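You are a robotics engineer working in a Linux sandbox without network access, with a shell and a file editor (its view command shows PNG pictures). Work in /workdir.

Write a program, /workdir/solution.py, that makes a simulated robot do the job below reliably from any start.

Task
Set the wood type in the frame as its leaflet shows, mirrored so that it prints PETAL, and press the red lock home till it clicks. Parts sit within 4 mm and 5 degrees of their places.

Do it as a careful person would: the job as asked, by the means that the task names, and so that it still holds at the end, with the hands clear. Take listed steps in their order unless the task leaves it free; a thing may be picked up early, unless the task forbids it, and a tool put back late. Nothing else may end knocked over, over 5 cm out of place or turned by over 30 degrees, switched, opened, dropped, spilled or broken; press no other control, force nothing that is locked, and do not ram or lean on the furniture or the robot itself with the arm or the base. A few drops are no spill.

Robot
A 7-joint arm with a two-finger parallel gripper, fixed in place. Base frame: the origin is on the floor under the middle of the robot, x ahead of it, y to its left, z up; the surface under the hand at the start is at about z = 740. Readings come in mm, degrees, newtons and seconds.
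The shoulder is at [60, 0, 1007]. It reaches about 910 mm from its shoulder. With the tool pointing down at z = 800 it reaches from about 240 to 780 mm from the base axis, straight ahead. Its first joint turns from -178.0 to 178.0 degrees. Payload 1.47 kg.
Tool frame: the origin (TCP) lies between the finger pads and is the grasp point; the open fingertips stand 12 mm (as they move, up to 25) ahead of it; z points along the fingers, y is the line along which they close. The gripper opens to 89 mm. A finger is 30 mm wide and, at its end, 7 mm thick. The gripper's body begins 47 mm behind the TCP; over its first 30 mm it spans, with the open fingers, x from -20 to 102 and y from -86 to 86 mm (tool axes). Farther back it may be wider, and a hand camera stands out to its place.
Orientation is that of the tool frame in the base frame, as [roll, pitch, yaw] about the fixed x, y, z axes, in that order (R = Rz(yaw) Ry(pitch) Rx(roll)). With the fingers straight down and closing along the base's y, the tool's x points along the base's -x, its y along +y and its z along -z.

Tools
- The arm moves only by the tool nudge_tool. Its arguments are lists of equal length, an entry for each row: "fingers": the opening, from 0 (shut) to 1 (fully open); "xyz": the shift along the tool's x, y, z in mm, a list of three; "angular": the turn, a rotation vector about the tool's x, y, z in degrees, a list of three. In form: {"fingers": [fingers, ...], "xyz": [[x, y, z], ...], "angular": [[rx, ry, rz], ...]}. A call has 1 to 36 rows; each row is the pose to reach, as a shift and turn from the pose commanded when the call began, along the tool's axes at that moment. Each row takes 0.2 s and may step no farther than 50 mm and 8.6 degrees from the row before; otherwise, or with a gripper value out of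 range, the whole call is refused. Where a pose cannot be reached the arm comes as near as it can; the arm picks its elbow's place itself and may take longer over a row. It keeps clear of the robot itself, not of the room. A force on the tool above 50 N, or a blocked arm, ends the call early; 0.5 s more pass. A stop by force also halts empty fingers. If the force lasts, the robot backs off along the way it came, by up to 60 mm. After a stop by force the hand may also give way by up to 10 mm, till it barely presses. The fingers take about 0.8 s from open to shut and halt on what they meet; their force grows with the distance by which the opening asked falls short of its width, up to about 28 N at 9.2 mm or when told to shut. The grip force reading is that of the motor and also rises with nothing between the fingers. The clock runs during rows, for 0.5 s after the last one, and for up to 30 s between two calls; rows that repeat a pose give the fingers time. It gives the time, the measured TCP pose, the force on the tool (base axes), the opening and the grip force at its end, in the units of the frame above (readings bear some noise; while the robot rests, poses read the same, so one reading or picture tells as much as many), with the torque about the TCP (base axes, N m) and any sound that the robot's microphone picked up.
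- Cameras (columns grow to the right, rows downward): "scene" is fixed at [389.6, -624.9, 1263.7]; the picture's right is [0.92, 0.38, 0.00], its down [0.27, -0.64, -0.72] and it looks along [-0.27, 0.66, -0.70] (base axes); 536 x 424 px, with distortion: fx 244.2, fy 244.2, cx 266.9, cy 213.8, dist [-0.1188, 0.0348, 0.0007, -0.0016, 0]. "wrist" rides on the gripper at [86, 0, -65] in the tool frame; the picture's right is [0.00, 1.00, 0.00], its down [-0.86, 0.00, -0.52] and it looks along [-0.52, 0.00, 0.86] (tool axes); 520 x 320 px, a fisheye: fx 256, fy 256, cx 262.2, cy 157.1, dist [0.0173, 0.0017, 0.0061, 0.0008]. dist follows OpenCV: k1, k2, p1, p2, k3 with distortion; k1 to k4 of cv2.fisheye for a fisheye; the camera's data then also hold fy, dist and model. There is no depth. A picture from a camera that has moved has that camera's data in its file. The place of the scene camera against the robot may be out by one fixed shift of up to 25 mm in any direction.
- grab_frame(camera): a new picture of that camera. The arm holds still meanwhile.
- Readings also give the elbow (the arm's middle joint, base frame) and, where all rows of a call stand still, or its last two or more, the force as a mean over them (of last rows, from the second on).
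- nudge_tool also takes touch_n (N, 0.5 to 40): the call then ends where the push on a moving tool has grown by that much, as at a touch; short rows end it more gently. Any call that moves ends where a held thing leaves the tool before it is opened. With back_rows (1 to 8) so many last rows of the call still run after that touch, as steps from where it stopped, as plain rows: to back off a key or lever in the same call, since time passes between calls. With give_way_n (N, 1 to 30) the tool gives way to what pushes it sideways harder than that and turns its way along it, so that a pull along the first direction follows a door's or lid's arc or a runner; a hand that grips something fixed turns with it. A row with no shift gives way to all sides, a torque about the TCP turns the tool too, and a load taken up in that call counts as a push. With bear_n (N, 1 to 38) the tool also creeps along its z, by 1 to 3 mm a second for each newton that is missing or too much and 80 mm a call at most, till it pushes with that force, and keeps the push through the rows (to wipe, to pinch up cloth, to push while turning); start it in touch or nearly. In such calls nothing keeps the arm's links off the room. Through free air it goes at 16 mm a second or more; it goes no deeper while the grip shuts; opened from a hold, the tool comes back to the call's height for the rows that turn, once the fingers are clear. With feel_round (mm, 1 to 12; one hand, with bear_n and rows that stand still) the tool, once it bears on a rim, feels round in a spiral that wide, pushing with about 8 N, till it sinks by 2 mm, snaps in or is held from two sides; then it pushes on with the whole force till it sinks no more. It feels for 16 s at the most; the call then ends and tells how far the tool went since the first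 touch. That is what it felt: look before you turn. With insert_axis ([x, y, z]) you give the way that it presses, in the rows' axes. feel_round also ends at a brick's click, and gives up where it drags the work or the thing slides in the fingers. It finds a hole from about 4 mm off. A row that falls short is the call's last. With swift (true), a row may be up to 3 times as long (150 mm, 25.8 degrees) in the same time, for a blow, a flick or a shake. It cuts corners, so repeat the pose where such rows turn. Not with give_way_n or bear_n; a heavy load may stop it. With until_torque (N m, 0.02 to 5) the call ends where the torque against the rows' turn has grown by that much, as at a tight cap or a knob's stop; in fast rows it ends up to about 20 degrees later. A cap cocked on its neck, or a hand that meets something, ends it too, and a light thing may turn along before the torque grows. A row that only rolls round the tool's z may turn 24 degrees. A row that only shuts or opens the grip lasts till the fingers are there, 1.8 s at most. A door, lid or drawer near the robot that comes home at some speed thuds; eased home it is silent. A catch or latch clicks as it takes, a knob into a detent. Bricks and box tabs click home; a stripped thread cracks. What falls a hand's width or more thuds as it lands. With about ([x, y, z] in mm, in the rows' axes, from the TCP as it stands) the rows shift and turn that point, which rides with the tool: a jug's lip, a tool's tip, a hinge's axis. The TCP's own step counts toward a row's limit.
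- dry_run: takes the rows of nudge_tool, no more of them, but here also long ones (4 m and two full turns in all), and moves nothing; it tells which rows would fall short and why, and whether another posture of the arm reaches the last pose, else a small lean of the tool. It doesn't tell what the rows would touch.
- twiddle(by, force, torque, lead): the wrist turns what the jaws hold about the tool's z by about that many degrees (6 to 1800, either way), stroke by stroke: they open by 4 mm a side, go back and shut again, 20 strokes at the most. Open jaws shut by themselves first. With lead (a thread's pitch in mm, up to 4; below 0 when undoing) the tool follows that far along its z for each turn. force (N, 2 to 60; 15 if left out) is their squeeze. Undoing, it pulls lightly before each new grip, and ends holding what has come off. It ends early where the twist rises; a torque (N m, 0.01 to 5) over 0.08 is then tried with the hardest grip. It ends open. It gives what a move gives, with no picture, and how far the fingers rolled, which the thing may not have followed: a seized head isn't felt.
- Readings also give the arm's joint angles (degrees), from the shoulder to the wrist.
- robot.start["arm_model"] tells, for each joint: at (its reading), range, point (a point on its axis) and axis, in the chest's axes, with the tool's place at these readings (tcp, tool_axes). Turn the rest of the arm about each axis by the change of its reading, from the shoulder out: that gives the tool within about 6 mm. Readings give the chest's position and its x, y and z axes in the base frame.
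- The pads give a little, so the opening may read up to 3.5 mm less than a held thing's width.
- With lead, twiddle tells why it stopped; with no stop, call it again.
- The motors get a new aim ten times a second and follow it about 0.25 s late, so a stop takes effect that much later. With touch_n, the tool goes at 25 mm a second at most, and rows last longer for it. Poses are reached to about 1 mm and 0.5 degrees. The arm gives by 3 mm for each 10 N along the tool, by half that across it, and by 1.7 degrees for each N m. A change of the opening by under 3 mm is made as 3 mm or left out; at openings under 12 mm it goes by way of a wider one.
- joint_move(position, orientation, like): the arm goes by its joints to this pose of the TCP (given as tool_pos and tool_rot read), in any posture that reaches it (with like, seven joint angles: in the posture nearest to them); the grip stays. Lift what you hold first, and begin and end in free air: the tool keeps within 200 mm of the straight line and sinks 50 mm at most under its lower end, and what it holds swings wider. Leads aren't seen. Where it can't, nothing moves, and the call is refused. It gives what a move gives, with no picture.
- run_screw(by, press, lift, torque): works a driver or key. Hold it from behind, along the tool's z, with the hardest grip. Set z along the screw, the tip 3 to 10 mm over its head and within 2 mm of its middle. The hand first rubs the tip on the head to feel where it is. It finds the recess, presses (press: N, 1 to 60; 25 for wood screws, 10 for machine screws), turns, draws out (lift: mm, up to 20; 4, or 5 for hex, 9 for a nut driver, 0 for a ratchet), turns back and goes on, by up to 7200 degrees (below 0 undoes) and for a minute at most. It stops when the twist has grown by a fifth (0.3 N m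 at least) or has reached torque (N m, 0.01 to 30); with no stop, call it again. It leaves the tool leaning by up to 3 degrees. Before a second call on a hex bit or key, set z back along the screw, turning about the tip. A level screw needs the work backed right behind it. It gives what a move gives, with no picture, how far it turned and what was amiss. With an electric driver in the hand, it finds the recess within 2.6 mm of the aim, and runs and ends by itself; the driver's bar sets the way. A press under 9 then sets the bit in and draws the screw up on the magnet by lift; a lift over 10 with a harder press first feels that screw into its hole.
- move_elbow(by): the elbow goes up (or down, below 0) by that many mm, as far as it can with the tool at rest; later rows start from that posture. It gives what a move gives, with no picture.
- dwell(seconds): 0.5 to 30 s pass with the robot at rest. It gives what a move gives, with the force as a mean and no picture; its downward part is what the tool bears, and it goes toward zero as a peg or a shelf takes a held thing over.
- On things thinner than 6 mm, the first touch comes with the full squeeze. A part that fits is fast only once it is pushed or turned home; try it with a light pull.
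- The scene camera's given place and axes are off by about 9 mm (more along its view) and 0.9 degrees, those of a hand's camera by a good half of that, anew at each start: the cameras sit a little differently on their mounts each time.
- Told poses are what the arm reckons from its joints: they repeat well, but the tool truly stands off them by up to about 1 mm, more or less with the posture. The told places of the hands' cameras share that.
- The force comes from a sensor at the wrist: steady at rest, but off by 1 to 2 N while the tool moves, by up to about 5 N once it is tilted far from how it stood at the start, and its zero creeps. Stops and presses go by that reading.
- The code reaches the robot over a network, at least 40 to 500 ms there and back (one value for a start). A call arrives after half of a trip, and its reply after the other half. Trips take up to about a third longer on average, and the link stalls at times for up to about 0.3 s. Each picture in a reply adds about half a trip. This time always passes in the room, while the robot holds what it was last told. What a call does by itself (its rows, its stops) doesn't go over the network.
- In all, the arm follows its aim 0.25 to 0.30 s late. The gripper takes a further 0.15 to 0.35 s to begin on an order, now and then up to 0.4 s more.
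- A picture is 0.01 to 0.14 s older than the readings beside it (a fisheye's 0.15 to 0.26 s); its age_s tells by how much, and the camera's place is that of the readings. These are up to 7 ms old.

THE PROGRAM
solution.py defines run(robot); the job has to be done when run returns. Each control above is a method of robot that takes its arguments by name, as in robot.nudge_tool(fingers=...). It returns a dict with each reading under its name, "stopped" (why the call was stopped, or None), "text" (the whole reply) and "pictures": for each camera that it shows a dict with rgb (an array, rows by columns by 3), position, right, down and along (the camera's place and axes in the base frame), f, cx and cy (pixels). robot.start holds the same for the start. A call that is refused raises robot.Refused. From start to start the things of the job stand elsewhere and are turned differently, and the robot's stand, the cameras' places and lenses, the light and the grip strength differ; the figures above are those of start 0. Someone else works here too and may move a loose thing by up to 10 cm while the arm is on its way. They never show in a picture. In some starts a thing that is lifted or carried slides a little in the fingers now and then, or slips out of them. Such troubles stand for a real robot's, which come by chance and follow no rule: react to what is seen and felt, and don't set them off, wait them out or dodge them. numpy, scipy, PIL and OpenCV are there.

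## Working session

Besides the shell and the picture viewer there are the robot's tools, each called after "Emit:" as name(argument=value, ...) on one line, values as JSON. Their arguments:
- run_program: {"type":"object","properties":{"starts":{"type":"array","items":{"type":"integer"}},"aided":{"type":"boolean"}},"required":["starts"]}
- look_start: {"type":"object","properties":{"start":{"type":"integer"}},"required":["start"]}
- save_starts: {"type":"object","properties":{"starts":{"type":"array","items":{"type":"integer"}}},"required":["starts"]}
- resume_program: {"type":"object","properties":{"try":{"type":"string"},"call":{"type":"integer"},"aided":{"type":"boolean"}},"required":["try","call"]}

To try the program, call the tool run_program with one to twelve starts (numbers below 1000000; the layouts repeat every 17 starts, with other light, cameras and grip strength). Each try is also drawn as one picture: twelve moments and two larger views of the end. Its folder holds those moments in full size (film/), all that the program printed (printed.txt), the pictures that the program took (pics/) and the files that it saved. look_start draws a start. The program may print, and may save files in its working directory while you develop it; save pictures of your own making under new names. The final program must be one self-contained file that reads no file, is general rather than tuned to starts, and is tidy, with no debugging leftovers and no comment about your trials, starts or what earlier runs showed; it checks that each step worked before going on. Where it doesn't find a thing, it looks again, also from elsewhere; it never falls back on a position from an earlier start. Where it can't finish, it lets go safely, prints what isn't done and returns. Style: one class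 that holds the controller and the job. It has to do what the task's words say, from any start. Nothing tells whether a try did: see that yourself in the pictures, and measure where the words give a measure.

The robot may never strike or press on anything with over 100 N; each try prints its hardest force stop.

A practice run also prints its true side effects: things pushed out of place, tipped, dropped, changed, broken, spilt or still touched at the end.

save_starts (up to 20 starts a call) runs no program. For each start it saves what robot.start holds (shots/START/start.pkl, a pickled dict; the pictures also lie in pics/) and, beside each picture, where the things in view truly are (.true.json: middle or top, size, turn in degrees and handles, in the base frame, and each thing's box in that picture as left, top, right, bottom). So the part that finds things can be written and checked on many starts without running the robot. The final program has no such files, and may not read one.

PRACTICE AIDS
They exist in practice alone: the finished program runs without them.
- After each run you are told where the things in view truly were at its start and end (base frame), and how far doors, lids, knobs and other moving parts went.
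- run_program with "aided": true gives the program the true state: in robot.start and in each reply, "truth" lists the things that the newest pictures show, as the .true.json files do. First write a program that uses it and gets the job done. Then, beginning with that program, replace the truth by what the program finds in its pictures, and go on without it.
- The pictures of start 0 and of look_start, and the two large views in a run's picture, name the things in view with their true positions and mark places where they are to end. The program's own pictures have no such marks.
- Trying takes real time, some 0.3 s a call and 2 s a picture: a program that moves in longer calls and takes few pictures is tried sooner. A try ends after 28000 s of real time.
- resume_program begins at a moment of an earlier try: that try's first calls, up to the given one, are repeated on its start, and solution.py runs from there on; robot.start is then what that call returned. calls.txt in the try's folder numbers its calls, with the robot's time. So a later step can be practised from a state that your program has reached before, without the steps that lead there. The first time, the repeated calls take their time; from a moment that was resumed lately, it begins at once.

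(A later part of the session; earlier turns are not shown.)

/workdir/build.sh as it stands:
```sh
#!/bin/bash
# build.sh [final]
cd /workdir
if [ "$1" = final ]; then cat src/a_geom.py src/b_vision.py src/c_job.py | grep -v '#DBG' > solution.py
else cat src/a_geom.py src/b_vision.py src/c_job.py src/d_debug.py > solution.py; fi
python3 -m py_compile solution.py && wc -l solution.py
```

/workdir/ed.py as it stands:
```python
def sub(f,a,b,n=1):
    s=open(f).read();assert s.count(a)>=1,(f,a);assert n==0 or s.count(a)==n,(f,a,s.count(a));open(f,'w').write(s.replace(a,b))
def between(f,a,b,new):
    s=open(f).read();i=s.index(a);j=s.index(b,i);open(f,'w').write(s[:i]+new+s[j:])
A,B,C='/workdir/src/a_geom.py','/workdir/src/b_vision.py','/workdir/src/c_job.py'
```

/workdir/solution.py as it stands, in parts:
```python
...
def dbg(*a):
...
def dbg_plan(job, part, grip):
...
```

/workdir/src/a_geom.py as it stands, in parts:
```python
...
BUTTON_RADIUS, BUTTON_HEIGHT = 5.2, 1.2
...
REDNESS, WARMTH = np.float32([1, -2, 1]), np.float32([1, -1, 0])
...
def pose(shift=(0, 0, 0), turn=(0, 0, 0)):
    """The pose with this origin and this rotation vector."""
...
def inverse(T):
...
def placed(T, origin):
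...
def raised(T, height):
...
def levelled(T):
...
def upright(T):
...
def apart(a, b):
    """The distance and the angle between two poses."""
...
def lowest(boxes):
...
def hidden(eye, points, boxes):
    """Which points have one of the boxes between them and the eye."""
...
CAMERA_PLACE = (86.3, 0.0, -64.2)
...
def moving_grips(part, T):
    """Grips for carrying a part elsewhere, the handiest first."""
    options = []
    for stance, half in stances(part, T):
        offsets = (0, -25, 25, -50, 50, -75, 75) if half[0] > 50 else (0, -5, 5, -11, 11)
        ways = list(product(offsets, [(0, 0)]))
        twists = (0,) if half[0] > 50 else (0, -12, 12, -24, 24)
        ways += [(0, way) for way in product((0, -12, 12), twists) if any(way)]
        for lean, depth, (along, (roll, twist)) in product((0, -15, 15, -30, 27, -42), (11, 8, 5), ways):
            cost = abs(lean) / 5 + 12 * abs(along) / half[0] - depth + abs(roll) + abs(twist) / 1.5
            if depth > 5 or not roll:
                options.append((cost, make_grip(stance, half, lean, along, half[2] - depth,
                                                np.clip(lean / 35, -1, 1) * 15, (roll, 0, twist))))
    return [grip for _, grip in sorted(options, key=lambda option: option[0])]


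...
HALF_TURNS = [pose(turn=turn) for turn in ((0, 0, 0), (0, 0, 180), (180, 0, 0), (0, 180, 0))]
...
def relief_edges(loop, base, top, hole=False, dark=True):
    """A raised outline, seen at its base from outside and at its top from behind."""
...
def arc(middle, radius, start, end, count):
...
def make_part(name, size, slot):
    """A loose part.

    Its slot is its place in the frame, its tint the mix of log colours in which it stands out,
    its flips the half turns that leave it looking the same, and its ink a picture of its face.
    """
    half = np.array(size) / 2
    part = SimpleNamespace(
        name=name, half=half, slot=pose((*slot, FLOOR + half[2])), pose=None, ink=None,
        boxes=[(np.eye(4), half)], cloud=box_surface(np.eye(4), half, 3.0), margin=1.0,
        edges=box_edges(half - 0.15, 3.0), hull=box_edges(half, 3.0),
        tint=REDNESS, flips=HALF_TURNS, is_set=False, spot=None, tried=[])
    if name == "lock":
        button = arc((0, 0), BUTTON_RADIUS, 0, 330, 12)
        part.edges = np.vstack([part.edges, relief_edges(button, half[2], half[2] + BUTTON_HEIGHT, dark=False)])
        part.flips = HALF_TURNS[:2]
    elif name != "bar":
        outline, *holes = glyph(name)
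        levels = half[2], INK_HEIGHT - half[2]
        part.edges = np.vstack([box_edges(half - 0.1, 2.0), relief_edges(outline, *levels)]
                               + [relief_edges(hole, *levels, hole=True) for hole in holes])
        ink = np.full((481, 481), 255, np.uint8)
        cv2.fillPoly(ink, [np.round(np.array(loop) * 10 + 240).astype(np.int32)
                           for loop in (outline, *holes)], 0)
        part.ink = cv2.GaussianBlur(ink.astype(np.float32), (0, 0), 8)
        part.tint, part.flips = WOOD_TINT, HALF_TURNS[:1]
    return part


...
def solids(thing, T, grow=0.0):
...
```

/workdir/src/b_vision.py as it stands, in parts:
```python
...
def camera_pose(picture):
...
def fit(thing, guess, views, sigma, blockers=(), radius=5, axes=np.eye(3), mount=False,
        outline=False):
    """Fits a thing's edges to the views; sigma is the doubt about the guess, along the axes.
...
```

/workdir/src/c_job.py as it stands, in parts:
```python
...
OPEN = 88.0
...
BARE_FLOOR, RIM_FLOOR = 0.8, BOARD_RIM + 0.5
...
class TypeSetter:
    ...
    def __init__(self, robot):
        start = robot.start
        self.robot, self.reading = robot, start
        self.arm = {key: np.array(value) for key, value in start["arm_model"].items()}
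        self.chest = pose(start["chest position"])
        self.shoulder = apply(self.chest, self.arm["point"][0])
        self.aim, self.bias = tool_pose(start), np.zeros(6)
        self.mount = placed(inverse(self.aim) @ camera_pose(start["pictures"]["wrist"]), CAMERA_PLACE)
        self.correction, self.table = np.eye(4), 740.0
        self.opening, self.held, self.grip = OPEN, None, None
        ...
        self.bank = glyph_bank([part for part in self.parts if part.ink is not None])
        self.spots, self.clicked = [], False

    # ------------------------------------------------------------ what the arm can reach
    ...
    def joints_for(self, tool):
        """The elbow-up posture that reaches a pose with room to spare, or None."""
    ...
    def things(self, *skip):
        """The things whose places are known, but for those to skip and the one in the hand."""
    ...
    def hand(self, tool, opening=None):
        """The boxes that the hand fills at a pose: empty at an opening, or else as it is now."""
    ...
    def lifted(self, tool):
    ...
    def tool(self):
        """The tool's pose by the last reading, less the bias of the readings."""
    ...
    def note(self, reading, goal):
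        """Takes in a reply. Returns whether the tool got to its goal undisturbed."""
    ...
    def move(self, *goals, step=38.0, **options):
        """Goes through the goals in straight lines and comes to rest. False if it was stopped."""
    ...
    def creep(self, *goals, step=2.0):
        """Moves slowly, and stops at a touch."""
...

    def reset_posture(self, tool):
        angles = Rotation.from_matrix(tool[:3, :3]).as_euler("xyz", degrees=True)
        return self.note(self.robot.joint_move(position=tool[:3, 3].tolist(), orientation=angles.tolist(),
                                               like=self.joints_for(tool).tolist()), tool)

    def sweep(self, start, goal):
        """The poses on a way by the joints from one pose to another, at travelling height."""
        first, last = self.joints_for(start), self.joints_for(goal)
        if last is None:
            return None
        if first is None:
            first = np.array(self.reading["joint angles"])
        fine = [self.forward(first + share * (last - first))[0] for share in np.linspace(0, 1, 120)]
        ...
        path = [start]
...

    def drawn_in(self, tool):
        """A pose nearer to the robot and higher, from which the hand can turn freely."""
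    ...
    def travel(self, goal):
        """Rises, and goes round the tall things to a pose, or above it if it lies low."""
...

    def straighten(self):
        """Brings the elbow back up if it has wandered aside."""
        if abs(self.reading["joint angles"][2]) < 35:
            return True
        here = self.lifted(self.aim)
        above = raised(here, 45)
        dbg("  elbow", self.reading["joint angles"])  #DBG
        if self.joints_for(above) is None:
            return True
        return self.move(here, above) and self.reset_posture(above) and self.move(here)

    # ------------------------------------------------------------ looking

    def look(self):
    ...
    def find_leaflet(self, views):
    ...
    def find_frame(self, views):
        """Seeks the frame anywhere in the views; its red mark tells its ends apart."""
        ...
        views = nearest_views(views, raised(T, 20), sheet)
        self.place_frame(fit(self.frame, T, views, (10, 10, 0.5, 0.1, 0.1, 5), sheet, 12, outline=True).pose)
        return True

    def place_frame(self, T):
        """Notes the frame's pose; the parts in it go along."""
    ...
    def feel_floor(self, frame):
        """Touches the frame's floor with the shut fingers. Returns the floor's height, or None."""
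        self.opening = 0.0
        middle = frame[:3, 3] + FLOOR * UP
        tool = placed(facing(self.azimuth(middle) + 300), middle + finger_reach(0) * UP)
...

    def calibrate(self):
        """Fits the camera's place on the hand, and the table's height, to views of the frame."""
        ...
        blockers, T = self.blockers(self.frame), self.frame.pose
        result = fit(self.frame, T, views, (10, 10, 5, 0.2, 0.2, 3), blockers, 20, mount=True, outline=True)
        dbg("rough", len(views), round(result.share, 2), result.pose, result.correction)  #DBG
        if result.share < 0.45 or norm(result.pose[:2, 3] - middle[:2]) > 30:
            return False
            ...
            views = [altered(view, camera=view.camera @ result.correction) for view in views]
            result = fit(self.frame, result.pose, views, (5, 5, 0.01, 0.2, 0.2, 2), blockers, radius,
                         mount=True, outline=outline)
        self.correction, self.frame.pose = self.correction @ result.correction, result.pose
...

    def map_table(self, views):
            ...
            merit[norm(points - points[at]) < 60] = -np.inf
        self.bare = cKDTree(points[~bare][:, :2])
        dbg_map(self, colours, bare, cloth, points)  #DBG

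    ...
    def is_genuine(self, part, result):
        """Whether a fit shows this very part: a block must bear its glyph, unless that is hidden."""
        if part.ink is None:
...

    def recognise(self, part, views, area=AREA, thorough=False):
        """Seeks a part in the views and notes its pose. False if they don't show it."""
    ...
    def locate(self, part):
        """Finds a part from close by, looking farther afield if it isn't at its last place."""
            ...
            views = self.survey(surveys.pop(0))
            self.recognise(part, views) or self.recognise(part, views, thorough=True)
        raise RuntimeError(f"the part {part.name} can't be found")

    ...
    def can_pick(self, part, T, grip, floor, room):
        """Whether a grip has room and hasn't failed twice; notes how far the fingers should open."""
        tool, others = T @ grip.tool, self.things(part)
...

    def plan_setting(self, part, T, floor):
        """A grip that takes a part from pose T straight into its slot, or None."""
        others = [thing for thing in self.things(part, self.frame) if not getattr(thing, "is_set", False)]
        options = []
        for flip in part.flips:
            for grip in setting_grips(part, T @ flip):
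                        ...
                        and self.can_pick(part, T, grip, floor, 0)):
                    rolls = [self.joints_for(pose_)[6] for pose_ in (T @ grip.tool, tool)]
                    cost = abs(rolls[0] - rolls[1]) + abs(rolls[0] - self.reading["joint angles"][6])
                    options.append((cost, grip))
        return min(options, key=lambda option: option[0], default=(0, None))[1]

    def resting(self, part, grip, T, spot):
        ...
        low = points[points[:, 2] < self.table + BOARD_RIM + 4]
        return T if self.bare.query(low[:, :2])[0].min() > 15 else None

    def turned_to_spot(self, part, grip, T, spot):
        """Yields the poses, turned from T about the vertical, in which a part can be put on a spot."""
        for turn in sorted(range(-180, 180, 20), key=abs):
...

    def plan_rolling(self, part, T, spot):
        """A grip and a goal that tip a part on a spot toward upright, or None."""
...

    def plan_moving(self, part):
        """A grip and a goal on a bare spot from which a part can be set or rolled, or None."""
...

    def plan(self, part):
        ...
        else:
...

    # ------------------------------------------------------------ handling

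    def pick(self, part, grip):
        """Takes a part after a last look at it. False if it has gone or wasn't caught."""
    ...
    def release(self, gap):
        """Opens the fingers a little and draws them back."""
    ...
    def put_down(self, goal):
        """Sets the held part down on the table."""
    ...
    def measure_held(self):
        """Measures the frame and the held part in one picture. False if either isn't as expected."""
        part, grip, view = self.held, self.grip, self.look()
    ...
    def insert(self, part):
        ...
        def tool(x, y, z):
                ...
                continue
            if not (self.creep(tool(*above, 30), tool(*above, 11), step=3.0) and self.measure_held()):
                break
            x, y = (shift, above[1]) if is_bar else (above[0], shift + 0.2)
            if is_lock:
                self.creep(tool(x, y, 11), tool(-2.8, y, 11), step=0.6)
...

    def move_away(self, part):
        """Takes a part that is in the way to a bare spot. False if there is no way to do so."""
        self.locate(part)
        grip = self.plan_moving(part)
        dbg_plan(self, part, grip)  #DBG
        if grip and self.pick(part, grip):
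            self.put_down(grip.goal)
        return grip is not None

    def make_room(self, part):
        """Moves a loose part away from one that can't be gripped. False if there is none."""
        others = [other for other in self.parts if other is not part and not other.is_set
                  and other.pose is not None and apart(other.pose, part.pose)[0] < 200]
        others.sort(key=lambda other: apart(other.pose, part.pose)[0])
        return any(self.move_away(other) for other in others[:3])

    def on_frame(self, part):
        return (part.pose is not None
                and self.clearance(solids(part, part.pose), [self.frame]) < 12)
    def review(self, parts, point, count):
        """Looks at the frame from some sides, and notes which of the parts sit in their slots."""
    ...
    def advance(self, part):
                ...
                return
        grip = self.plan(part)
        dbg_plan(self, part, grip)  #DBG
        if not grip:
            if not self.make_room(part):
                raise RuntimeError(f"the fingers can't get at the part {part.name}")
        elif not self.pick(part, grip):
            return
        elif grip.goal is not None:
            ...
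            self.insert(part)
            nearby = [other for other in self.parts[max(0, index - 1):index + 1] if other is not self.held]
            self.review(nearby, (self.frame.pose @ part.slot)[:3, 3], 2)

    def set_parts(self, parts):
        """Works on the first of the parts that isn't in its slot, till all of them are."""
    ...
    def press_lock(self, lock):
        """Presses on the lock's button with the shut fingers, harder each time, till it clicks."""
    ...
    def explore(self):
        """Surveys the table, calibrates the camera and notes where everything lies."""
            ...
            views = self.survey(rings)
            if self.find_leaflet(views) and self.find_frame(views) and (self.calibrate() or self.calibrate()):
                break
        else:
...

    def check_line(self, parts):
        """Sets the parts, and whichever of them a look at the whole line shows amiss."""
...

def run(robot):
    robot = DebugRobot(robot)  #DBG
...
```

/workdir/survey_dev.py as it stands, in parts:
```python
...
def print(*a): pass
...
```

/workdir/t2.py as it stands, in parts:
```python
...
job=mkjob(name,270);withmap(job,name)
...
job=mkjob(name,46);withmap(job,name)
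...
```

```bash
cd /workdir && cp -r src src_ctx5 && python3 - <<'E'
from ed import *
sub(A,'''        for lean, depth, (along, (roll, twist)) in product((0, -15, 15, -30, 27, -42), (11, 8, 5), ways):
''','''        leans, depths = (0, -15, 15, -30, 27, -42), (11, 8, 5)
        for lean, depth, (along, (roll, twist)) in product(leans, depths, ways):
''')
sub(A,'''        button = arc((0, 0), BUTTON_RADIUS, 0, 330, 12)
        part.edges = np.vstack([part.edges, relief_edges(button, half[2], half[2] + BUTTON_HEIGHT, dark=False)])
        part.flips = HALF_TURNS[:2]
''','''        button = relief_edges(arc((0, 0), BUTTON_RADIUS, 0, 330, 12),
                              half[2], half[2] + BUTTON_HEIGHT, dark=False)
        part.edges, part.flips = np.vstack([part.edges, button]), HALF_TURNS[:2]
''')
sub(A,'''    its flips the half turns that leave it looking the same, and its ink a picture of its face.
    """''','''    its flips the half turns that leave it looking the same, and its ink a picture of its face.
    Its spot is the bare place where it was put down, and tried lists the grips made on it.
    """''')
sub(A,'''        tint=REDNESS, flips=HALF_TURNS, is_set=False, spot=None, tried=[])''','''        tint=REDNESS, flips=HALF_TURNS, is_set=False, spot=None, tried=[], setbacks=0)''')
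sub(C,'''        self.mount = placed(inverse(self.aim) @ camera_pose(start["pictures"]["wrist"]), CAMERA_PLACE)
''','''        camera = camera_pose(start["pictures"]["wrist"])
        self.mount = placed(inverse(self.aim) @ camera, CAMERA_PLACE)
''')
sub(C,'''        self.spots, self.clicked = [], False
''','''        self.spots, self.not_bare, self.clicked = [], None, False
''')
sub(C,'self.bare = cKDTree','self.not_bare = cKDTree')
sub(C,'self.bare.query','self.not_bare.query')
between(C,'    def reset_posture(self, tool):','    def sweep(','''    def reset_posture(self, tool):
        """Goes by the joints to the elbow-up posture at a pose. False if that fails."""
        angles = Rotation.from_matrix(tool[:3, :3]).as_euler("xyz", degrees=True)
        joints = self.joints_for(tool)
        try:
            return joints is not None and self.note(self.robot.joint_move(
                position=tool[:3, 3].tolist(), orientation=angles.tolist(),
                like=joints.tolist()), tool)
        except self.robot.Refused:
            return False

''')
between(C,'    def straighten(self):','    # ------------------------------------------------------------ looking','''    def straighten(self):
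        """Brings the elbow back up if it has wandered aside. False if the arm was stopped."""
        here, held = self.lifted(self.aim), self.held
        above = raised(here, 45)
        if abs(self.reading["joint angles"][2]) < 35 or self.joints_for(above) is None:
            return True
        dbg("  elbow", self.reading["joint angles"])  #DBG
        if not self.move(here, above):
            return False
        self.reset_posture(above)
        return self.held is held and self.move(here)

''')
sub(C,'''        self.place_frame(fit(self.frame, T, views, (10, 10, 0.5, 0.1, 0.1, 5), sheet, 12, outline=True).pose)
''','''        result = fit(self.frame, T, views, (10, 10, 0.5, 0.1, 0.1, 5), sheet, 12, outline=True)
        self.place_frame(result.pose)
''')
sub(C,'''        result = fit(self.frame, T, views, (10, 10, 5, 0.2, 0.2, 3), blockers, 20, mount=True, outline=True)
''','''        result = fit(self.frame, T, views, (10, 10, 5, 0.2, 0.2, 3), blockers, 20,
                     mount=True, outline=True)
''')
sub(C,'''            result = fit(self.frame, result.pose, views, (5, 5, 0.01, 0.2, 0.2, 2), blockers, radius,
                         mount=True, outline=outline)''','''            result = fit(self.frame, result.pose, views, (5, 5, 0.01, 0.2, 0.2, 2), blockers,
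                         radius, mount=True, outline=outline)''')
sub(C,'"""Whether a fit shows this very part: a block must bear its glyph, unless that is hidden."""','"""Whether a fit shows this very part: a block must bear its glyph, if that shows."""')
sub(C,'"""Whether a grip has room and hasn\'t failed twice; notes how far the fingers should open."""','"""Whether a grip has room and hasn\'t failed twice; notes how far to open for it."""')
sub(C,'''        others = [thing for thing in self.things(part, self.frame) if not getattr(thing, "is_set", False)]
        options = []
''','''        others = self.things(part, self.frame, *(other for other in self.parts if other.is_set))
        options, roll = [], self.reading["joint angles"][6]
''')
sub(C,'''                    rolls = [self.joints_for(pose_)[6] for pose_ in (T @ grip.tool, tool)]
                    cost = abs(rolls[0] - rolls[1]) + abs(rolls[0] - self.reading["joint angles"][6])
                    options.append((cost, grip))
''','''                    first, last = self.joints_for(T @ grip.tool)[6], self.joints_for(tool)[6]
                    options.append((abs(first - roll) + abs(last - first), grip))
''')
sub(C,'"""Yields the poses, turned from T about the vertical, in which a part can be put on a spot."""','"""Yields the poses, turned from T about the vertical, in which a part fits on a spot."""')
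between(C,'    def plan_moving(self, part):','    # ------------------------------------------------------------ handling','''    def plan_finishing(self, part, T, spot):
        """A grip that sets a part if it stands upright, or else rolls it if it lies on a spot."""
        if upright(T):
            return self.plan_setting(part, T, RIM_FLOOR if spot is None else BARE_FLOOR)
        return None if spot is None else self.plan_rolling(part, T, spot)

    def plan_moving(self, part):
        """A grip and a goal on a bare spot from which a part can be set or rolled, or None."""
        T, candidates = part.pose, moving_grips(part, part.pose)
        usual = RIM_FLOOR if part.spot is None else BARE_FLOOR
        least = lowest(solids(part, T)) - self.table + 1.5
        for floor, room in ((usual, 3), (usual, 0), (least, 0)):
            grips = (grip for grip in candidates if self.can_pick(part, T, grip, floor, room))
            for grip, spot in ((g, s) for g in islice(grips, 0, 20, 4) for s in self.spots):
                for goal in self.turned_to_spot(part, grip, levelled(T), spot):
                    if self.plan_finishing(part, goal, spot):
                        grip.goal = goal
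                        return grip
        return None

''')
sub(C,'"""Measures the frame and the held part in one picture. False if either isn\'t as expected."""','"""Measures the frame and the held part in one picture. False if either is amiss."""')
sub(C,'''            if not (self.creep(tool(*above, 30), tool(*above, 11), step=3.0) and self.measure_held()):
                break
''','''            if not (self.creep(tool(*above, 30), tool(*above, 11), step=3.0)
                    and self.measure_held()):
                break
''')
sub(C,'''        grip = self.plan(part)
        dbg_plan(self, part, grip)  #DBG
        if not grip:
            if not self.make_room(part):
                raise RuntimeError(f"the fingers can't get at the part {part.name}")
        elif not self.pick(part, grip):
''','''        grip = self.plan_finishing(part, part.pose, part.spot) or self.plan_moving(part)
        dbg_plan(self, part, grip)  #DBG
        if not grip:
            part.tried, part.setbacks = [], part.setbacks + 1
            if part.setbacks > 5:
                raise RuntimeError(f"the fingers can't get at the part {part.name}")
            self.make_room(part)
        elif not self.pick(part, grip):
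''')
sub(C,'''            nearby = [other for other in self.parts[max(0, index - 1):index + 1] if other is not self.held]
            self.review(nearby, (self.frame.pose @ part.slot)[:3, 3], 2)
''','''            nearby = self.parts[max(0, index - 1):index + (not self.held)]
            self.review(nearby, (self.frame.pose @ part.slot)[:3, 3], 2)
''')
between(C,'    def move_away(self, part):','    def on_frame(','''    def move_away(self, part):
        """Takes a part that is in the way to a bare spot. False if there is no way to do so."""
        self.locate(part)
        grip = self.plan_moving(part)
        dbg_plan(self, part, grip)  #DBG
        if grip and self.pick(part, grip):
            self.put_down(grip.goal)
        return grip is not None

    def make_room(self, part):
        """Moves a loose part away from one that can't be gripped."""
        others = [other for other in self.parts if other is not part and not other.is_set
                  and other.pose is not None and apart(other.pose, part.pose)[0] < 200]
        for other in sorted(others, key=lambda other: apart(other.pose, part.pose)[0])[:3]:
            if self.move_away(other):
                return

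''')
sub(C,'''            if self.find_leaflet(views) and self.find_frame(views) and (self.calibrate() or self.calibrate()):
''','''            if (self.find_leaflet(views) and self.find_frame(views)
                    and any(self.calibrate() for _ in range(2))):
''')
sub(C,'''            self.recognise(part, views) or self.recognise(part, views, thorough=True)
''','''            if not self.recognise(part, views):
                self.recognise(part, views, thorough=True)
''')
sub(C,'''        self.opening = 0.0
        top = placed(''','''        self.opening, self.clicked = 0.0, False
        top = placed(''')
between(C,'    def check_line(self, parts):','def run(robot):','''    def review_line(self, parts):
        """Looks at the whole line. Returns whether all of these parts sit in their slots."""
        self.review(parts, raised(self.frame.pose, 20)[:3, 3], 4)
        return all(part.is_set for part in parts)

    def set_line(self):
        """Sets the bar and the blocks, and again those that a look at the line shows amiss."""
        for _ in range(3):
            self.set_parts(self.parts[:-1])
            if self.review_line(self.parts[:-1]):
                return

    def lock_line(self):
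        """Sets the lock and presses it home."""
        for _ in range(3):
            self.set_parts(self.parts)
            self.press_lock(self.parts[-1])
            self.review_line(self.parts)
            if self.clicked:
                return
        raise RuntimeError("the lock doesn't click")

    def let_go(self):
        """Lowers whatever is held till it touches, and takes the hand clear."""
        if self.held:
            self.creep(raised(self.aim, self.table - lowest(self.hand(self.aim))))
        if self.held:
            self.release(6)
        self.opening = OPEN
        if not self.travel(self.drawn_in(self.aim)):
            self.move(raised(self.aim, 40))

    def run(self):
        try:
            self.explore()
            self.set_line()
            self.lock_line()
        except Exception as error:
            dbg(traceback.format_exc())  #DBG
            print(f"Stopped: {error}.")
        self.let_go()
        amiss = [part.name for part in self.parts if not part.is_set]
        if amiss:
            print(f"Not done: not seen in place are {', '.join(amiss)}.")
        if not self.clicked:
            print("Not done: the lock isn't pressed home.")
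        elif not amiss:
            print("The line is set and locked.")


''')
E
./build.sh; cat src/a_geom.py src/b_vision.py src/c_job.py | grep -v '#DBG' | awk 'length>100{print NR": "length": "$0}'; python3 -m pyflakes solution.py 2>&1 | head; cat t2.py | head -50; cat rp.py
```

```text
1688 solution.py
python3.13: No module named pyflakes
from rp import *
def show(job,p):
    t=time.time();g=job.plan(p)
    if not g: print(p.name,'none',round(time.time()-t));return
    T=p.pose@g.tool;rel=inverse(p.pose@g.stance)@T
    print(p.name,'set' if g.goal is None else g.goal[:3,3].round(),'w',g.width,'span %.1f'%g.span,'yaw %.0f'%yaw_of(T),'tilt %.0f'%np.degrees(np.arccos(-T[2,2])),'y',rel[:3,1],'room %.1f'%job.room_for(T,g.opening,job.things(p),0),round(time.time()-t))
name='014_start43'
job=mkjob(name,270);withmap(job,name)
for p in job.parts: p.is_set=p.name in('bar','fern','L','A')
for p in job.parts[:4]: p.pose=job.frame.pose@p.slot
show(job,job.P['T'])
name='014_start42'
job=mkjob(name,46);withmap(job,name)
for p in job.parts: show(job,p)
for p in job.parts[:8]: p.pose=job.frame.pose@p.slot
for p in job.parts[7::-1]:
    g=job.plan_moving(p);print(p.name,g and g.goal[:3,3]);p.pose=g.goal if g else None
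"""offline helpers: load a run's calls"""
import pickle,glob,sys,os,json
_src=lambda:''.join(open('/workdir/src/'+f).read() for f in('a_geom.py','b_vision.py','c_job.py'))
exec('\n'.join(l for l in _src().split('\n') if '#DBG' not in l))
np.set_printoptions(precision=2,suppress=True,linewidth=170)
def fmt(a): return "[%.2f %.2f %.2f | %.2f %.2f %.2f]"%(*a[:3,3],*turn_of(a))
def load(run):
    run=glob.glob('/workdir/runs/'+run+'*')[0] if not os.path.isdir('/workdir/runs/'+run) else '/workdir/runs/'+run
    f=open(run+'/calls.pkl','rb');start=pickle.load(f);C=[None]
    while True:
        try: C.append(pickle.load(f))
        except EOFError: break
    return start,C,run
def getview(start,C,n,corr=np.eye(4)):
    mount=inverse(tool_pose(start))@camera_pose(start['pictures']['wrist'])
    p=dict(C[n][2]['pictures']['wrist']);p['rgb']=cv2.imdecode(p['rgb'],1);c=camera_pose(p)
    k=n-1
    while C[k][0]=='grab_frame':k-=1
    return make_view(p,c@corr,c@inverse(mount),C[k][2]['gripper_width'])
def overlay(view,items,centre=None,half=60,zoom=5,gain=1.0):
    im=np.clip(view.image*gain,0,255).astype(np.uint8)
    if centre is None: x0=y0=0;sub=im
    else:
        u,v=project(view,np.array(centre));x0=int(np.clip(u-half,0,520-2*half));y0=int(np.clip(v-half,0,320-2*half));sub=im[y0:y0+2*half,x0:x0+2*half]
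    big=cv2.resize(sub,None,fx=zoom,fy=zoom,interpolation=cv2.INTER_CUBIC)
    for thing,T,col in items:
        pts=edge_offsets(thing,T,view,[],2)[0]
        for u,v in project(view,pts): cv2.circle(big,(int((u-x0+.5)*zoom),int((v-y0+.5)*zoom)),1,col,-1)
    return big
def save(ims,cols=3,name='pics/m.png'):
    while len(ims)%cols: ims.append(np.zeros_like(ims[0]))
    cv2.imwrite('/workdir/'+name,np.vstack([np.hstack(ims[i:i+cols]) for i in range(0,len(ims),cols)])[...,::-1])
PARTS={p.name:p for p in make_parts()};FRAME=make_frame()
import re,time
def parse(s):
    v=[float(x) for x in re.findall(r'-?\d+\.\d+',s)];return pose(v[:3],v[3:6])
def mkjob(name,upto=10**9):
    s,C,run=load(name);job=TypeSetter(SimpleNamespace(start=s));P={p.name:p for p in job.parts}
    for l in open(run+'/log.txt'):
        w=l.split()
        if int(w[0])>upto: break
        b=re.findall(r'\[.*?\]',l)
        if w[2]=='leaflet': job.leaflet.pose=parse(b[0])
        if w[2]=='calib': job.frame.pose=parse(b[0]);job.correction=parse(b[1])
        if w[2]=='track' and float(w[3])>.5: job.frame.pose=levelled(placed(job.frame.pose,(*job.frame.pose[:2,3],740)))@parse(b[0])
        if w[2]=='seen': P[w[3]].pose=parse(b[0])
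        if w[2]=='offset': P[w[3]].is_set=True
    job.P=P;job.C=C;job.s=s
    job.V=lambda *ns:[getview(s,C,n,job.correction) for n in ns]
    return job
def withmap(job,name):
    """adds spots, bare, clutter from the first survey"""
    L=open(load(name)[2]+'/log.txt').read().split('\n')
    n=[int(l.split()[0]) for l in L if len(l.split())>2 and l.split()[2]=='leaflet'][-2]
    views=job.V(*[k for k in range(1,n+1) if job.C[k][0]=='grab_frame'][-11:])
    job.map_table(views);return views
```

```bash
cd /workdir && python3 - <<'E'
from ed import *
sub(C,'''            nearby = self.parts[max(0, index - 1):index + (not self.held)]
''','''            nearby = self.parts[max(0, index - 1):index] + ([] if self.held else [part])
''')
sub('/workdir/t2.py','g=job.plan(p)','g=job.plan_finishing(p,p.pose,p.spot) or job.plan_moving(p)')
E
./build.sh && time python3 t2.py
```

```text
1688 solution.py
T [615.  65. 752.] w 24.0 span 35.8 yaw -33 tilt 27 y [-0.41  0.91 -0.  ] room 15.7 12
bar set w 14.0 span 14.0 yaw 88 tilt 1 y [-0. -1.  0.] room 8.3 0
fern set w 34.0 span 34.0 yaw -191 tilt 1 y [0. 1. 0.] room 12.3 0
L set w 34.0 span 34.0 yaw -105 tilt 3 y [-0.  1.  0.] room 13.5 0
A [480.  80. 752.] w 27.0 span 27.0 yaw -157 tilt 15 y [ 0.  1. -0.] room 37.9 0
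T [480.  80. 752.] w 34.0 span 34.0 yaw -51 tilt 15 y [ 0.  1. -0.] room 50.0 0
E set w 34.0 span 34.0 yaw -225 tilt 2 y [-0.  1. -0.] room 42.0 0
P set w 34.0 span 34.0 yaw -5 tilt 1 y [-0.  1. -0.] room 20.3 0
tulip set w 34.0 span 34.0 yaw -85 tilt 0 y [-0.  1. -0.] room 7.4 0
lock [480.  80. 749.] w 22.0 span 22.0 yaw -189 tilt 16 y [-0.  1.  0.] room 45.1 0
tulip [480.    80.   751.65]
P [ 430.   -115.    751.65]
E [425.    55.   751.65]
T [ 460.   -175.    751.65]
A [440.   125.   751.65]
L [ 460.   -235.    751.65]
fern [405.   -55.   751.65]
bar [430. 230. 748.]
real	2m31.451s
user	2m30.873s
sys	0m0.143s
```

Emit:
run_program(starts=[51,52,36,39,59,47,48,49,50])

```text
start 51: the program ran to its end; ended at 934 s after 369 calls; force stops 0; side effects: none; picture: runs/017_start51/film.png
truly, at the start (base frame, mm): type frame middle [545.0, -35.0, 749.0], turned -88.0 degrees; fern ornament block middle [520.0, -295.0, 758.0], turned -90.0 degrees; letter l block middle [415.0, -112.0, 752.0], turned 21.0 degrees; letter a block middle [596.0, 303.0, 758.0], turned -45.0 degrees; letter t block middle [533.0, 161.0, 758.0], turned 137.0 degrees; letter e block middle [654.0, -89.0, 752.0], turned 59.0 degrees; letter p block middle [529.0, 240.0, 758.0], turned -89.0 degrees; tulip ornament block middle [614.0, 206.0, 758.0], turned -89.0 degrees; spacing bar middle [610.0, -295.0, 754.0], turned -90.0 degrees; red spring lock middle [417.0, -251.0, 749.0], turned -81.0 degrees; type lock board middle [565.0, -295.0, 744.0], turned -90.0 degrees
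truly, at the end (base frame, mm): type frame middle [545.0, -35.0, 749.0], turned -88.0 degrees; fern ornament block middle [535.0, 44.0, 762.0], turned -88.0 degrees; letter l block middle [536.0, 20.0, 762.0], turned -88.0 degrees; letter a block middle [536.0, -3.0, 762.0], turned -88.0 degrees; letter t block middle [538.0, -29.0, 762.0], turned -88.0 degrees; letter e block middle [538.0, -51.0, 762.0], turned -87.0 degrees; letter p block middle [539.0, -72.0, 762.0], turned -87.0 degrees; tulip ornament block middle [541.0, -96.0, 762.0], turned -88.0 degrees; spacing bar middle [563.0, -34.0, 758.0], turned -88.0 degrees; red spring lock middle [542.0, -120.0, 761.0], turned -88.0 degrees; type setting leaflet middle [800.0, -19.0, 873.0], turned -87.0 degrees; type lock board middle [565.0, -295.0, 744.0], turned -90.0 degrees; type block board middle [574.0, 241.0, 744.0], turned -89.0 degrees
The line is set and locked.

start 52: the program ran to its end; ended at 875 s after 371 calls; force stops 0; side effects: none; picture: runs/017_start52/film.png
truly, at the start (base frame, mm): type frame middle [629.0, 18.0, 749.0], turned -78.0 degrees; fern ornament block middle [574.0, -259.0, 758.0], turned 81.0 degrees; letter l block middle [698.0, 343.0, 758.0], turned -45.0 degrees; letter a block middle [613.0, 357.0, 758.0], turned -47.0 degrees; letter t block middle [483.0, 330.0, 752.0], turned -113.0 degrees; letter e block middle [798.0, -264.0, 752.0], turned 76.0 degrees; letter p block middle [580.0, 267.0, 758.0], turned -10.0 degrees; tulip ornament block middle [659.0, 263.0, 758.0], turned -92.0 degrees; spacing bar middle [660.0, -245.0, 754.0], turned -90.0 degrees; red spring lock middle [537.0, -340.0, 755.0], turned -154.0 degrees
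truly, at the end (base frame, mm): type frame middle [629.0, 18.0, 749.0], turned -78.0 degrees; fern ornament block middle [606.0, 94.0, 762.0], turned -78.0 degrees; letter l block middle [611.0, 70.0, 762.0], turned -78.0 degrees; letter a block middle [616.0, 48.0, 762.0], turned -78.0 degrees; letter t block middle [621.0, 23.0, 762.0], turned -78.0 degrees; letter e block middle [626.0, 1.0, 762.0], turned -78.0 degrees; letter p block middle [631.0, -20.0, 762.0], turned -78.0 degrees; tulip ornament block middle [636.0, -43.0, 762.0], turned -78.0 degrees; spacing bar middle [647.0, 21.0, 758.0], turned -78.0 degrees; red spring lock middle [640.0, -67.0, 761.0], turned -78.0 degrees; type lock board middle [615.0, -245.0, 744.0], turned -90.0 degrees; type setting leaflet middle [856.0, 50.0, 873.0], turned -94.0 degrees; type block board middle [620.0, 299.0, 744.0], turned -92.0 degrees
The line is set and locked.

start 36: the program ran to its end; ended at 752 s after 319 calls; force stops 0; side effects: none; picture: runs/017_start36/film.png
truly, at the start (base frame, mm): type frame middle [583.0, -36.0, 749.0], turned 135.0 degrees; fern ornament block middle [570.0, -295.0, 758.0], turned -90.0 degrees; letter l block middle [493.0, 418.0, 752.0], turned 65.0 degrees; letter a block middle [625.0, 268.0, 758.0], turned 141.0 degrees; letter t block middle [421.0, 115.0, 752.0], turned -11.0 degrees; letter e block middle [552.0, -201.0, 758.0], turned 117.0 degrees; letter p block middle [593.0, 199.0, 758.0], turned 96.0 degrees; tulip ornament block middle [655.0, 190.0, 758.0], turned -90.0 degrees; spacing bar middle [660.0, -295.0, 754.0], turned -90.0 degrees; red spring lock middle [598.0, -488.0, 749.0], turned 30.0 degrees; type block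 board middle [615.0, 225.0, 744.0], turned -90.0 degrees; type lock board middle [615.0, -295.0, 744.0], turned -90.0 degrees; type setting leaflet middle [858.0, 11.0, 873.0], turned -97.0 degrees
truly, at the end (base frame, mm): type frame middle [583.0, -36.0, 749.0], turned 135.0 degrees; fern ornament block middle [644.0, -87.0, 762.0], turned 135.0 degrees; letter l block middle [626.0, -70.0, 762.0], turned 135.0 degrees; letter a block middle [610.0, -53.0, 762.0], turned 135.0 degrees; letter t block middle [593.0, -35.0, 762.0], turned 135.0 degrees; letter e block middle [576.0, -20.0, 762.0], turned 135.0 degrees; letter p block middle [561.0, -5.0, 762.0], turned 135.0 degrees; tulip ornament block middle [545.0, 12.0, 762.0], turned 135.0 degrees; spacing bar middle [571.0, -49.0, 758.0], turned -45.0 degrees; red spring lock middle [528.0, 29.0, 761.0], turned 136.0 degrees; type block board middle [615.0, 225.0, 744.0], turned -90.0 degrees; type lock board middle [615.0, -295.0, 744.0], turned -90.0 degrees; type setting leaflet middle [858.0, 11.0, 873.0], turned -97.0 degrees
The line is set and locked.

start 39: the program ran to its end; ended at 819 s after 373 calls; force stops 0; side effects: none; picture: runs/017_start39/film.png
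truly, at the start (base frame, mm): type frame middle [558.0, -33.0, 749.0], turned 128.0 degrees; fern ornament block middle [516.0, -270.0, 758.0], turned 84.0 degrees; letter l block middle [643.0, 143.0, 758.0], turned -23.0 degrees; letter a block middle [548.0, 279.0, 758.0], turned 167.0 degrees; letter t block middle [471.0, 401.0, 752.0], turned -19.0 degrees; letter e block middle [488.0, -214.0, 758.0], turned -19.0 degrees; letter p block middle [520.0, 225.0, 758.0], turned -90.0 degrees; tulip ornament block middle [605.0, 190.0, 758.0], turned -90.0 degrees; spacing bar middle [610.0, -295.0, 754.0], turned -90.0 degrees; red spring lock middle [505.0, -480.0, 749.0], turned -24.0 degrees; type block board middle [565.0, 225.0, 744.0], turned -90.0 degrees
truly, at the end (base frame, mm): type frame middle [558.0, -33.0, 749.0], turned 128.0 degrees; fern ornament block middle [612.0, -91.0, 762.0], turned 128.0 degrees; letter l block middle [597.0, -72.0, 762.0], turned 128.0 degrees; letter a block middle [583.0, -54.0, 762.0], turned 128.0 degrees; letter t block middle [568.0, -33.0, 762.0], turned 128.0 degrees; letter e block middle [554.0, -16.0, 762.0], turned 128.0 degrees; letter p block middle [541.0, 1.0, 762.0], turned 128.0 degrees; tulip ornament block middle [526.0, 19.0, 762.0], turned 128.0 degrees; spacing bar middle [544.0, -44.0, 758.0], turned -52.0 degrees; red spring lock middle [511.0, 39.0, 761.0], turned -52.0 degrees; type setting leaflet middle [812.0, 15.0, 873.0], turned -91.0 degrees; type block board middle [565.0, 225.0, 744.0], turned -90.0 degrees; type lock board middle [565.0, -295.0, 744.0], turned -90.0 degrees
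The line is set and locked.

start 59: the program ran to its end; ended at 840 s after 359 calls; force stops 0; side effects: none; picture: runs/017_start59/film.png
truly, at the start (base frame, mm): type frame middle [618.0, -18.0, 749.0], turned -155.0 degrees; fern ornament block middle [622.0, -277.0, 758.0], turned -10.0 degrees; letter l block middle [706.0, 163.0, 758.0], turned -104.0 degrees; letter a block middle [710.0, 294.0, 758.0], turned -68.0 degrees; letter t block middle [548.0, 199.0, 757.0], turned 127.0 degrees; letter e block middle [721.0, -142.0, 752.0], turned 137.0 degrees; letter p block middle [646.0, 216.0, 758.0], turned -5.0 degrees; tulip ornament block middle [701.0, 207.0, 758.0], turned -85.0 degrees; spacing bar middle [663.0, -298.0, 754.0], turned 88.0 degrees; red spring lock middle [629.0, -460.0, 749.0], turned 80.0 degrees; type lock board middle [665.0, -295.0, 744.0], turned -90.0 degrees
truly, at the end (base frame, mm): type frame middle [619.0, -18.0, 749.0], turned -155.0 degrees; fern ornament block middle [687.0, 22.0, 762.0], turned -155.0 degrees; letter l block middle [665.0, 11.0, 762.0], turned -155.0 degrees; letter a block middle [644.0, 2.0, 762.0], turned -155.0 degrees; letter t block middle [621.0, -9.0, 762.0], turned -155.0 degrees; letter e block middle [601.0, -18.0, 762.0], turned -155.0 degrees; letter p block middle [582.0, -27.0, 762.0], turned -155.0 degrees; tulip ornament block middle [560.0, -37.0, 762.0], turned -155.0 degrees; spacing bar middle [626.0, -34.0, 758.0], turned 25.0 degrees; red spring lock middle [538.0, -47.0, 761.0], turned 25.0 degrees; type block board middle [658.0, 238.0, 744.0], turned -85.0 degrees; type lock board middle [665.0, -295.0, 744.0], turned -90.0 degrees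; type setting leaflet middle [920.0, -3.0, 873.0], turned -93.0 degrees
The line is set and locked.

start 47: the program ran to its end; ended at 898 s after 392 calls; force stops 0; side effects: none; picture: runs/017_start47/film.png
truly, at the start (base frame, mm): type frame middle [602.0, 17.0, 749.0], turned -85.0 degrees; fern ornament block middle [515.0, -203.0, 758.0], turned 89.0 degrees; letter l block middle [355.0, 173.0, 752.0], turned 113.0 degrees; letter a block middle [608.0, 343.0, 758.0], turned -93.0 degrees; letter t block middle [420.0, 387.0, 752.0], turned 34.0 degrees; letter e block middle [501.0, -157.0, 758.0], turned -121.0 degrees; letter p block middle [519.0, 299.0, 758.0], turned 105.0 degrees; tulip ornament block middle [573.0, 235.0, 758.0], turned 72.0 degrees; spacing bar middle [610.0, -245.0, 754.0], turned -90.0 degrees; red spring lock middle [547.0, -418.0, 749.0], turned 26.0 degrees; type block board middle [565.0, 275.0, 744.0], turned -90.0 degrees
truly, at the end (base frame, mm): type frame middle [602.0, 17.0, 749.0], turned -85.0 degrees; fern ornament block middle [588.0, 95.0, 762.0], turned -85.0 degrees; letter l block middle [590.0, 71.0, 762.0], turned -85.0 degrees; letter a block middle [592.0, 48.0, 762.0], turned -85.0 degrees; letter t block middle [595.0, 23.0, 762.0], turned -85.0 degrees; letter e block middle [597.0, 0.0, 762.0], turned -85.0 degrees; letter p block middle [599.0, -21.0, 762.0], turned -85.0 degrees; tulip ornament block middle [601.0, -44.0, 762.0], turned -85.0 degrees; spacing bar middle [620.0, 18.0, 758.0], turned -85.0 degrees; red spring lock middle [602.0, -69.0, 761.0], turned 95.0 degrees; type setting leaflet middle [807.0, 63.0, 873.0], turned -95.0 degrees; type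 block board middle [565.0, 275.0, 744.0], turned -90.0 degrees; type lock board middle [565.0, -245.0, 744.0], turned -90.0 degrees
The line is set and locked.

start 48: the program ran to its end; ended at 991 s after 413 calls; force stops 0; side effects: none; picture: runs/017_start48/film.png
truly, at the start (base frame, mm): type frame middle [600.0, 17.0, 749.0], turned -95.0 degrees; fern ornament block middle [520.0, -245.0, 758.0], turned -90.0 degrees; letter l block middle [405.0, 417.0, 752.0], turned 153.0 degrees; letter a block middle [631.0, 334.0, 758.0], turned -40.0 degrees; letter t block middle [508.0, 104.0, 752.0], turned -110.0 degrees; letter e block middle [746.0, -290.0, 752.0], turned 18.0 degrees; letter p block middle [520.0, 275.0, 758.0], turned -90.0 degrees; tulip ornament block middle [599.0, 270.0, 758.0], turned 134.0 degrees; spacing bar middle [610.0, -245.0, 754.0], turned -90.0 degrees; red spring lock middle [309.0, -287.0, 749.0], turned -122.0 degrees; type block board middle [565.0, 275.0, 744.0], turned -90.0 degrees; type setting leaflet middle [794.0, 69.0, 873.0], turned -91.0 degrees
truly, at the end (base frame, mm): type frame middle [601.0, 17.0, 749.0], turned -95.0 degrees; fern ornament block middle [601.0, 97.0, 762.0], turned -95.0 degrees; letter l block middle [598.0, 73.0, 762.0], turned -95.0 degrees; letter a block middle [597.0, 50.0, 762.0], turned -95.0 degrees; letter t block middle [594.0, 24.0, 762.0], turned -95.0 degrees; letter e block middle [592.0, 2.0, 762.0], turned -95.0 degrees; letter p block middle [590.0, -19.0, 762.0], turned -95.0 degrees; tulip ornament block middle [588.0, -43.0, 762.0], turned -95.0 degrees; spacing bar middle [619.0, 15.0, 758.0], turned -95.0 degrees; red spring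 lock middle [586.0, -67.0, 761.0], turned -96.0 degrees; type setting leaflet middle [794.0, 69.0, 873.0], turned -91.0 degrees; type block board middle [565.0, 275.0, 744.0], turned -90.0 degrees; type lock board middle [565.0, -245.0, 744.0], turned -90.0 degrees
The line is set and locked.

start 49: the program ran to its end; ended at 858 s after 344 calls; force stops 0; side effects: none; picture: runs/017_start49/film.png
truly, at the start (base frame, mm): type frame middle [578.0, -133.0, 749.0], turned -91.0 degrees; fern ornament block middle [524.0, -350.0, 758.0], turned 167.0 degrees; letter l block middle [737.0, 123.0, 752.0], turned 48.0 degrees; letter a block middle [634.0, 136.0, 758.0], turned 25.0 degrees; letter t block middle [424.0, 71.0, 752.0], turned -57.0 degrees; letter e block middle [370.0, 1.0, 752.0], turned -89.0 degrees; letter p block middle [520.0, 125.0, 758.0], turned -90.0 degrees; tulip ornament block middle [578.0, 76.0, 758.0], turned 28.0 degrees; spacing bar middle [610.0, -395.0, 754.0], turned -90.0 degrees; red spring lock middle [338.0, -352.0, 749.0], turned -2.0 degrees; type block board middle [565.0, 125.0, 744.0], turned -90.0 degrees
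truly, at the end (base frame, mm): type frame middle [578.0, -133.0, 749.0], turned -91.0 degrees; fern ornament block middle [572.0, -54.0, 762.0], turned -91.0 degrees; letter l block middle [571.0, -78.0, 762.0], turned -91.0 degrees; letter a block middle [570.0, -101.0, 762.0], turned -91.0 degrees; letter t block middle [570.0, -127.0, 762.0], turned -91.0 degrees; letter e block middle [570.0, -149.0, 762.0], turned -91.0 degrees; letter p block middle [570.0, -170.0, 762.0], turned -91.0 degrees; tulip ornament block middle [570.0, -194.0, 762.0], turned -91.0 degrees; spacing bar middle [596.0, -133.0, 758.0], turned -91.0 degrees; red spring lock middle [569.0, -218.0, 761.0], turned -91.0 degrees; type setting leaflet middle [794.0, -168.0, 873.0], turned -89.0 degrees; type block board middle [565.0, 125.0, 744.0], turned -90.0 degrees; type lock board middle [565.0, -395.0, 744.0], turned -90.0 degrees
The line is set and locked.

start 50: the program ran to its end; ended at 1059 s after 492 calls; force stops 0; side effects: none; picture: runs/017_start50/film.png
truly, at the start (base frame, mm): type frame middle [527.0, -107.0, 749.0], turned 35.0 degrees; fern ornament block middle [521.0, -365.0, 758.0], turned -143.0 degrees; letter l block middle [557.0, 117.0, 758.0], turned 38.0 degrees; letter a block middle [576.0, 267.0, 758.0], turned -90.0 degrees; letter t block middle [403.0, 55.0, 752.0], turned 118.0 degrees; letter e block middle [549.0, 29.0, 752.0], turned -92.0 degrees; letter p block middle [521.0, 194.0, 758.0], turned -76.0 degrees; tulip ornament block middle [605.0, 140.0, 758.0], turned -90.0 degrees; spacing bar middle [610.0, -345.0, 754.0], turned -90.0 degrees; red spring lock middle [426.0, -317.0, 749.0], turned -18.0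 degrees; type lock board middle [565.0, -345.0, 744.0], turned -90.0 degrees; type setting leaflet middle [799.0, -120.0, 873.0], turned -84.0 degrees; type block board middle [565.0, 175.0, 744.0], turned -90.0 degrees
truly, at the end (base frame, mm): type frame middle [527.0, -107.0, 749.0], turned 35.0 degrees; fern ornament block middle [466.0, -158.0, 762.0], turned 35.0 degrees; letter l block middle [486.0, -144.0, 762.0], turned 35.0 degrees; letter a block middle [505.0, -131.0, 762.0], turned 35.0 degrees; letter t block middle [526.0, -116.0, 762.0], turned 35.0 degrees; letter e block middle [544.0, -104.0, 762.0], turned 35.0 degrees; letter p block middle [561.0, -91.0, 762.0], turned 35.0 degrees; tulip ornament block middle [581.0, -78.0, 762.0], turned 35.0 degrees; spacing bar middle [517.0, -92.0, 758.0], turned -145.0 degrees; red spring lock middle [601.0, -64.0, 761.0], turned 35.0 degrees; type setting leaflet middle [799.0, -120.0, 873.0], turned -84.0 degrees; type lock board middle [565.0, -345.0, 744.0], turned -90.0 degrees; type block board middle [565.0, 175.0, 744.0], turned -90.0 degrees
The line is set and locked.
```

```bash
cd /workdir; python3 sm.py 017 | grep -v -E '^[0-9]+ [A-Za-z]+:set dn0\.[2-5]\[[-0-9. ]*\] $' | cut -c1-200
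```

```text
== 017_start36 The line is set and locked.
STOP@44:f/7.1 calib 0.79 
243 lock:put lean27 
264 lock:put lean25 
279 lock:set STOP@292:f/1.4 dn1.5[-1.2 -0.1 1.5] STOP@305:f/1.6 press14 None press22 snap STOP@308:short/4.4 press2 None 
END 319 calls 752 s
== 017_start39 The line is set and locked.
STOP@44:f/6.1 calib 0.93 
94 L:set gone@97 L 
123 A:set STOP@130:left/0.6 LOST@130 A [580.2 -46.9 829.9] ['stopped REVIEW@134 not in slot A None REVIEW@149 not in slot A None 
149 A:put lean26 GRIP@158 35.7 STOP@162:f/0.9 
168 A:set held@176 0.92[-0.4 0.2 -2.6 | -0.2 -0.7 0.0] dn0.4[4.5 0.2 0.4] 
297 lock:put 
318 lock:put lean25 
334 lock:set STOP@347:f/1.4 dn1.6[-2.3 0.1 1.6] lock(-2.1,0.5,1.8) STOP@356:f/2.0 press14 None press22 None press30 None press38 None STOP@362:short/6.9 press2 snap 
END 373 calls 819 s
== 017_start47 The line is set and locked.
STOP@44:f/7.0 calib 0.83 
50 bar:set refine@53[4.4 0.1 -0.0 | 0.0 -0.1 -0.1] held@60 0.58[-0.0 -0.2 0.1 | 0.0 -0.3 0.1] STOP@61:f/9.3 dn9.6[-0.1 -4.6 9.6] STOP@66:f/9.1 dn9.3[0.8 -4.6 9.3] STOP@71:f/9.0 dn9.3[-0.4 -4.7 9.3] ST
84 bar:set STOP@95:f/3.4 dn3.3[-1.5 -5.3 3.3] STOP@100:f/4.5 dn4.7[-0.2 -4.5 4.7] dn0.4[-0.6 -5.1 0.4] 
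295 lock:put gone@298 lock 
320 lock:put 
340 lock:put lean25 
356 lock:set STOP@369:f/1.5 dn1.5[-1. -0.1 1.5] lock(0.0,-0.3,1.8) press14 None press22 snap STOP@382:short/4.7 press2 None 
END 392 calls 898 s
== 017_start48 The line is set and locked.
STOP@44:f/6.0 calib 0.93 
94 L:none 
98 T:put lean30 unseen:L@113 unseen:L@121 unseen:L@129 
207 E:put lean15 STOP@216:f/0.9 
266 tulip:set dn0.3[4.5 0.2 0.3] P(1.8,-0.2,0.4) tulip(2.0,0.4,0.3) REVIEW@287 not in slot tulip 0.95 tulip(1.9,0.5,0.3) REVIEW@303 not in slot tulip 0.92 
341 lock:put 
360 lock:put lean25 
375 lock:set dn0.4[-1.7 0.3 0.4] STOP@397:f/2.0 press14 None press22 None press30 None press38 snap STOP@402:short/7.8 press2 None 
END 413 calls 991 s
== 017_start49 The line is set and locked.
STOP@44:f/6.1 calib 0.8 
204 tulip:set track@214 0.47[-0.2 0.1 0.4 | 0.0 -0.1 0.1] STOP@225:f/0.9 
272 lock:put 
292 lock:put lean25 
308 lock:set dn0.5[-1.6 0.2 0.5] lock(0.4,-0.5,2.0) STOP@331:f/1.1 press14 None press22 snap STOP@334:short/4.3 press2 None 
END 344 calls 858 s
== 017_start50 The line is set and locked.
STOP@44:f/6.3 calib 0.89 
50 bar:set STOP@57:left/48.4 LOST@57 bar [ 562.8 -126.9 823.3] REVIEW@61 not in slot bar None 
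83 bar:put lean6 
109 bar:put 
131 bar:put 
155 bar:put 
179 bar:put STOP@187:left/38.0 LOST@187 bar [403. 386.2 832.2] ['stopped 
191 bar:set STOP@202:f/1.4 dn1.6[0.4 -5.3 1.6] 
391 lock:put STOP@400:f/3.0 
414 lock:put lean25 
430 lock:set STOP@437:left/156.1 LOST@437 lock [600. 94.4 831.6] ['stopped REVIEW@444 not in slot lock None 
452 lock:set dn0.5[-1.8 0.1 0.5] STOP@474:f/2.1 press14 None press22 None press30 snap STOP@478:short/7.2 press2 None 
END 492 calls 1059 s
== 017_start51 The line is set and locked.
STOP@44:f/6.8 calib 0.78 
50 bar:set STOP@61:f/1.8 dn1.9[0.5 -4.4 1.9] REVIEW@68 not in slot bar None REVIEW@83 not in slot bar None 
83 bar:set refine@86[-1.9 -0.1 0.1 | 0.0 0.3 -0.0] held@91 0.58[-1.2 -0.3 0.1 | -0.0 1.5 0.2] held@93 0.84[-6.1 -0.0 0.7 | 0.2 2.1 0.2] dn0.5[0.1 -4.9 0.5] 
153 A:put 
294 lock:put 
314 lock:put lean25 
332 lock:set dn0.4[-1.6 0.2 0.4] STOP@355:f/1.2 press14 None press22 None press30 snap STOP@359:short/6.8 press2 None 
END 369 calls 933 s
== 017_start52 The line is set and locked.
STOP@44:f/6.1 calib 0.82 
94 L:put lean15 
181 E:put lean30 
287 lock:put STOP@300:f/0.5 
313 lock:put lean25 
329 lock:set STOP@342:f/0.8 dn1.0[-1.5 0.2 1. ] STOP@355:f/2.1 press14 None press22 snap STOP@358:short/5.0 press2 None 
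END 371 calls 875 s
== 017_start59 The line is set and locked.
STOP@44:f/5.9 calib 0.91 
75 fern:set dn0.5[4.4 0.1 0.5] STOP@88:f/0.6 
120 A:put lean15 STOP@129:f/0.5 
157 T:put lean15 
286 lock:put lean27 STOP@296:f/0.9 
307 lock:put lean25 
323 lock:set STOP@336:f/1.3 dn1.3[-1.2 0.2 1.3] STOP@346:f/1.7 press14 None press22 snap STOP@349:short/5.9 press2 None 
END 359 calls 840 s
```

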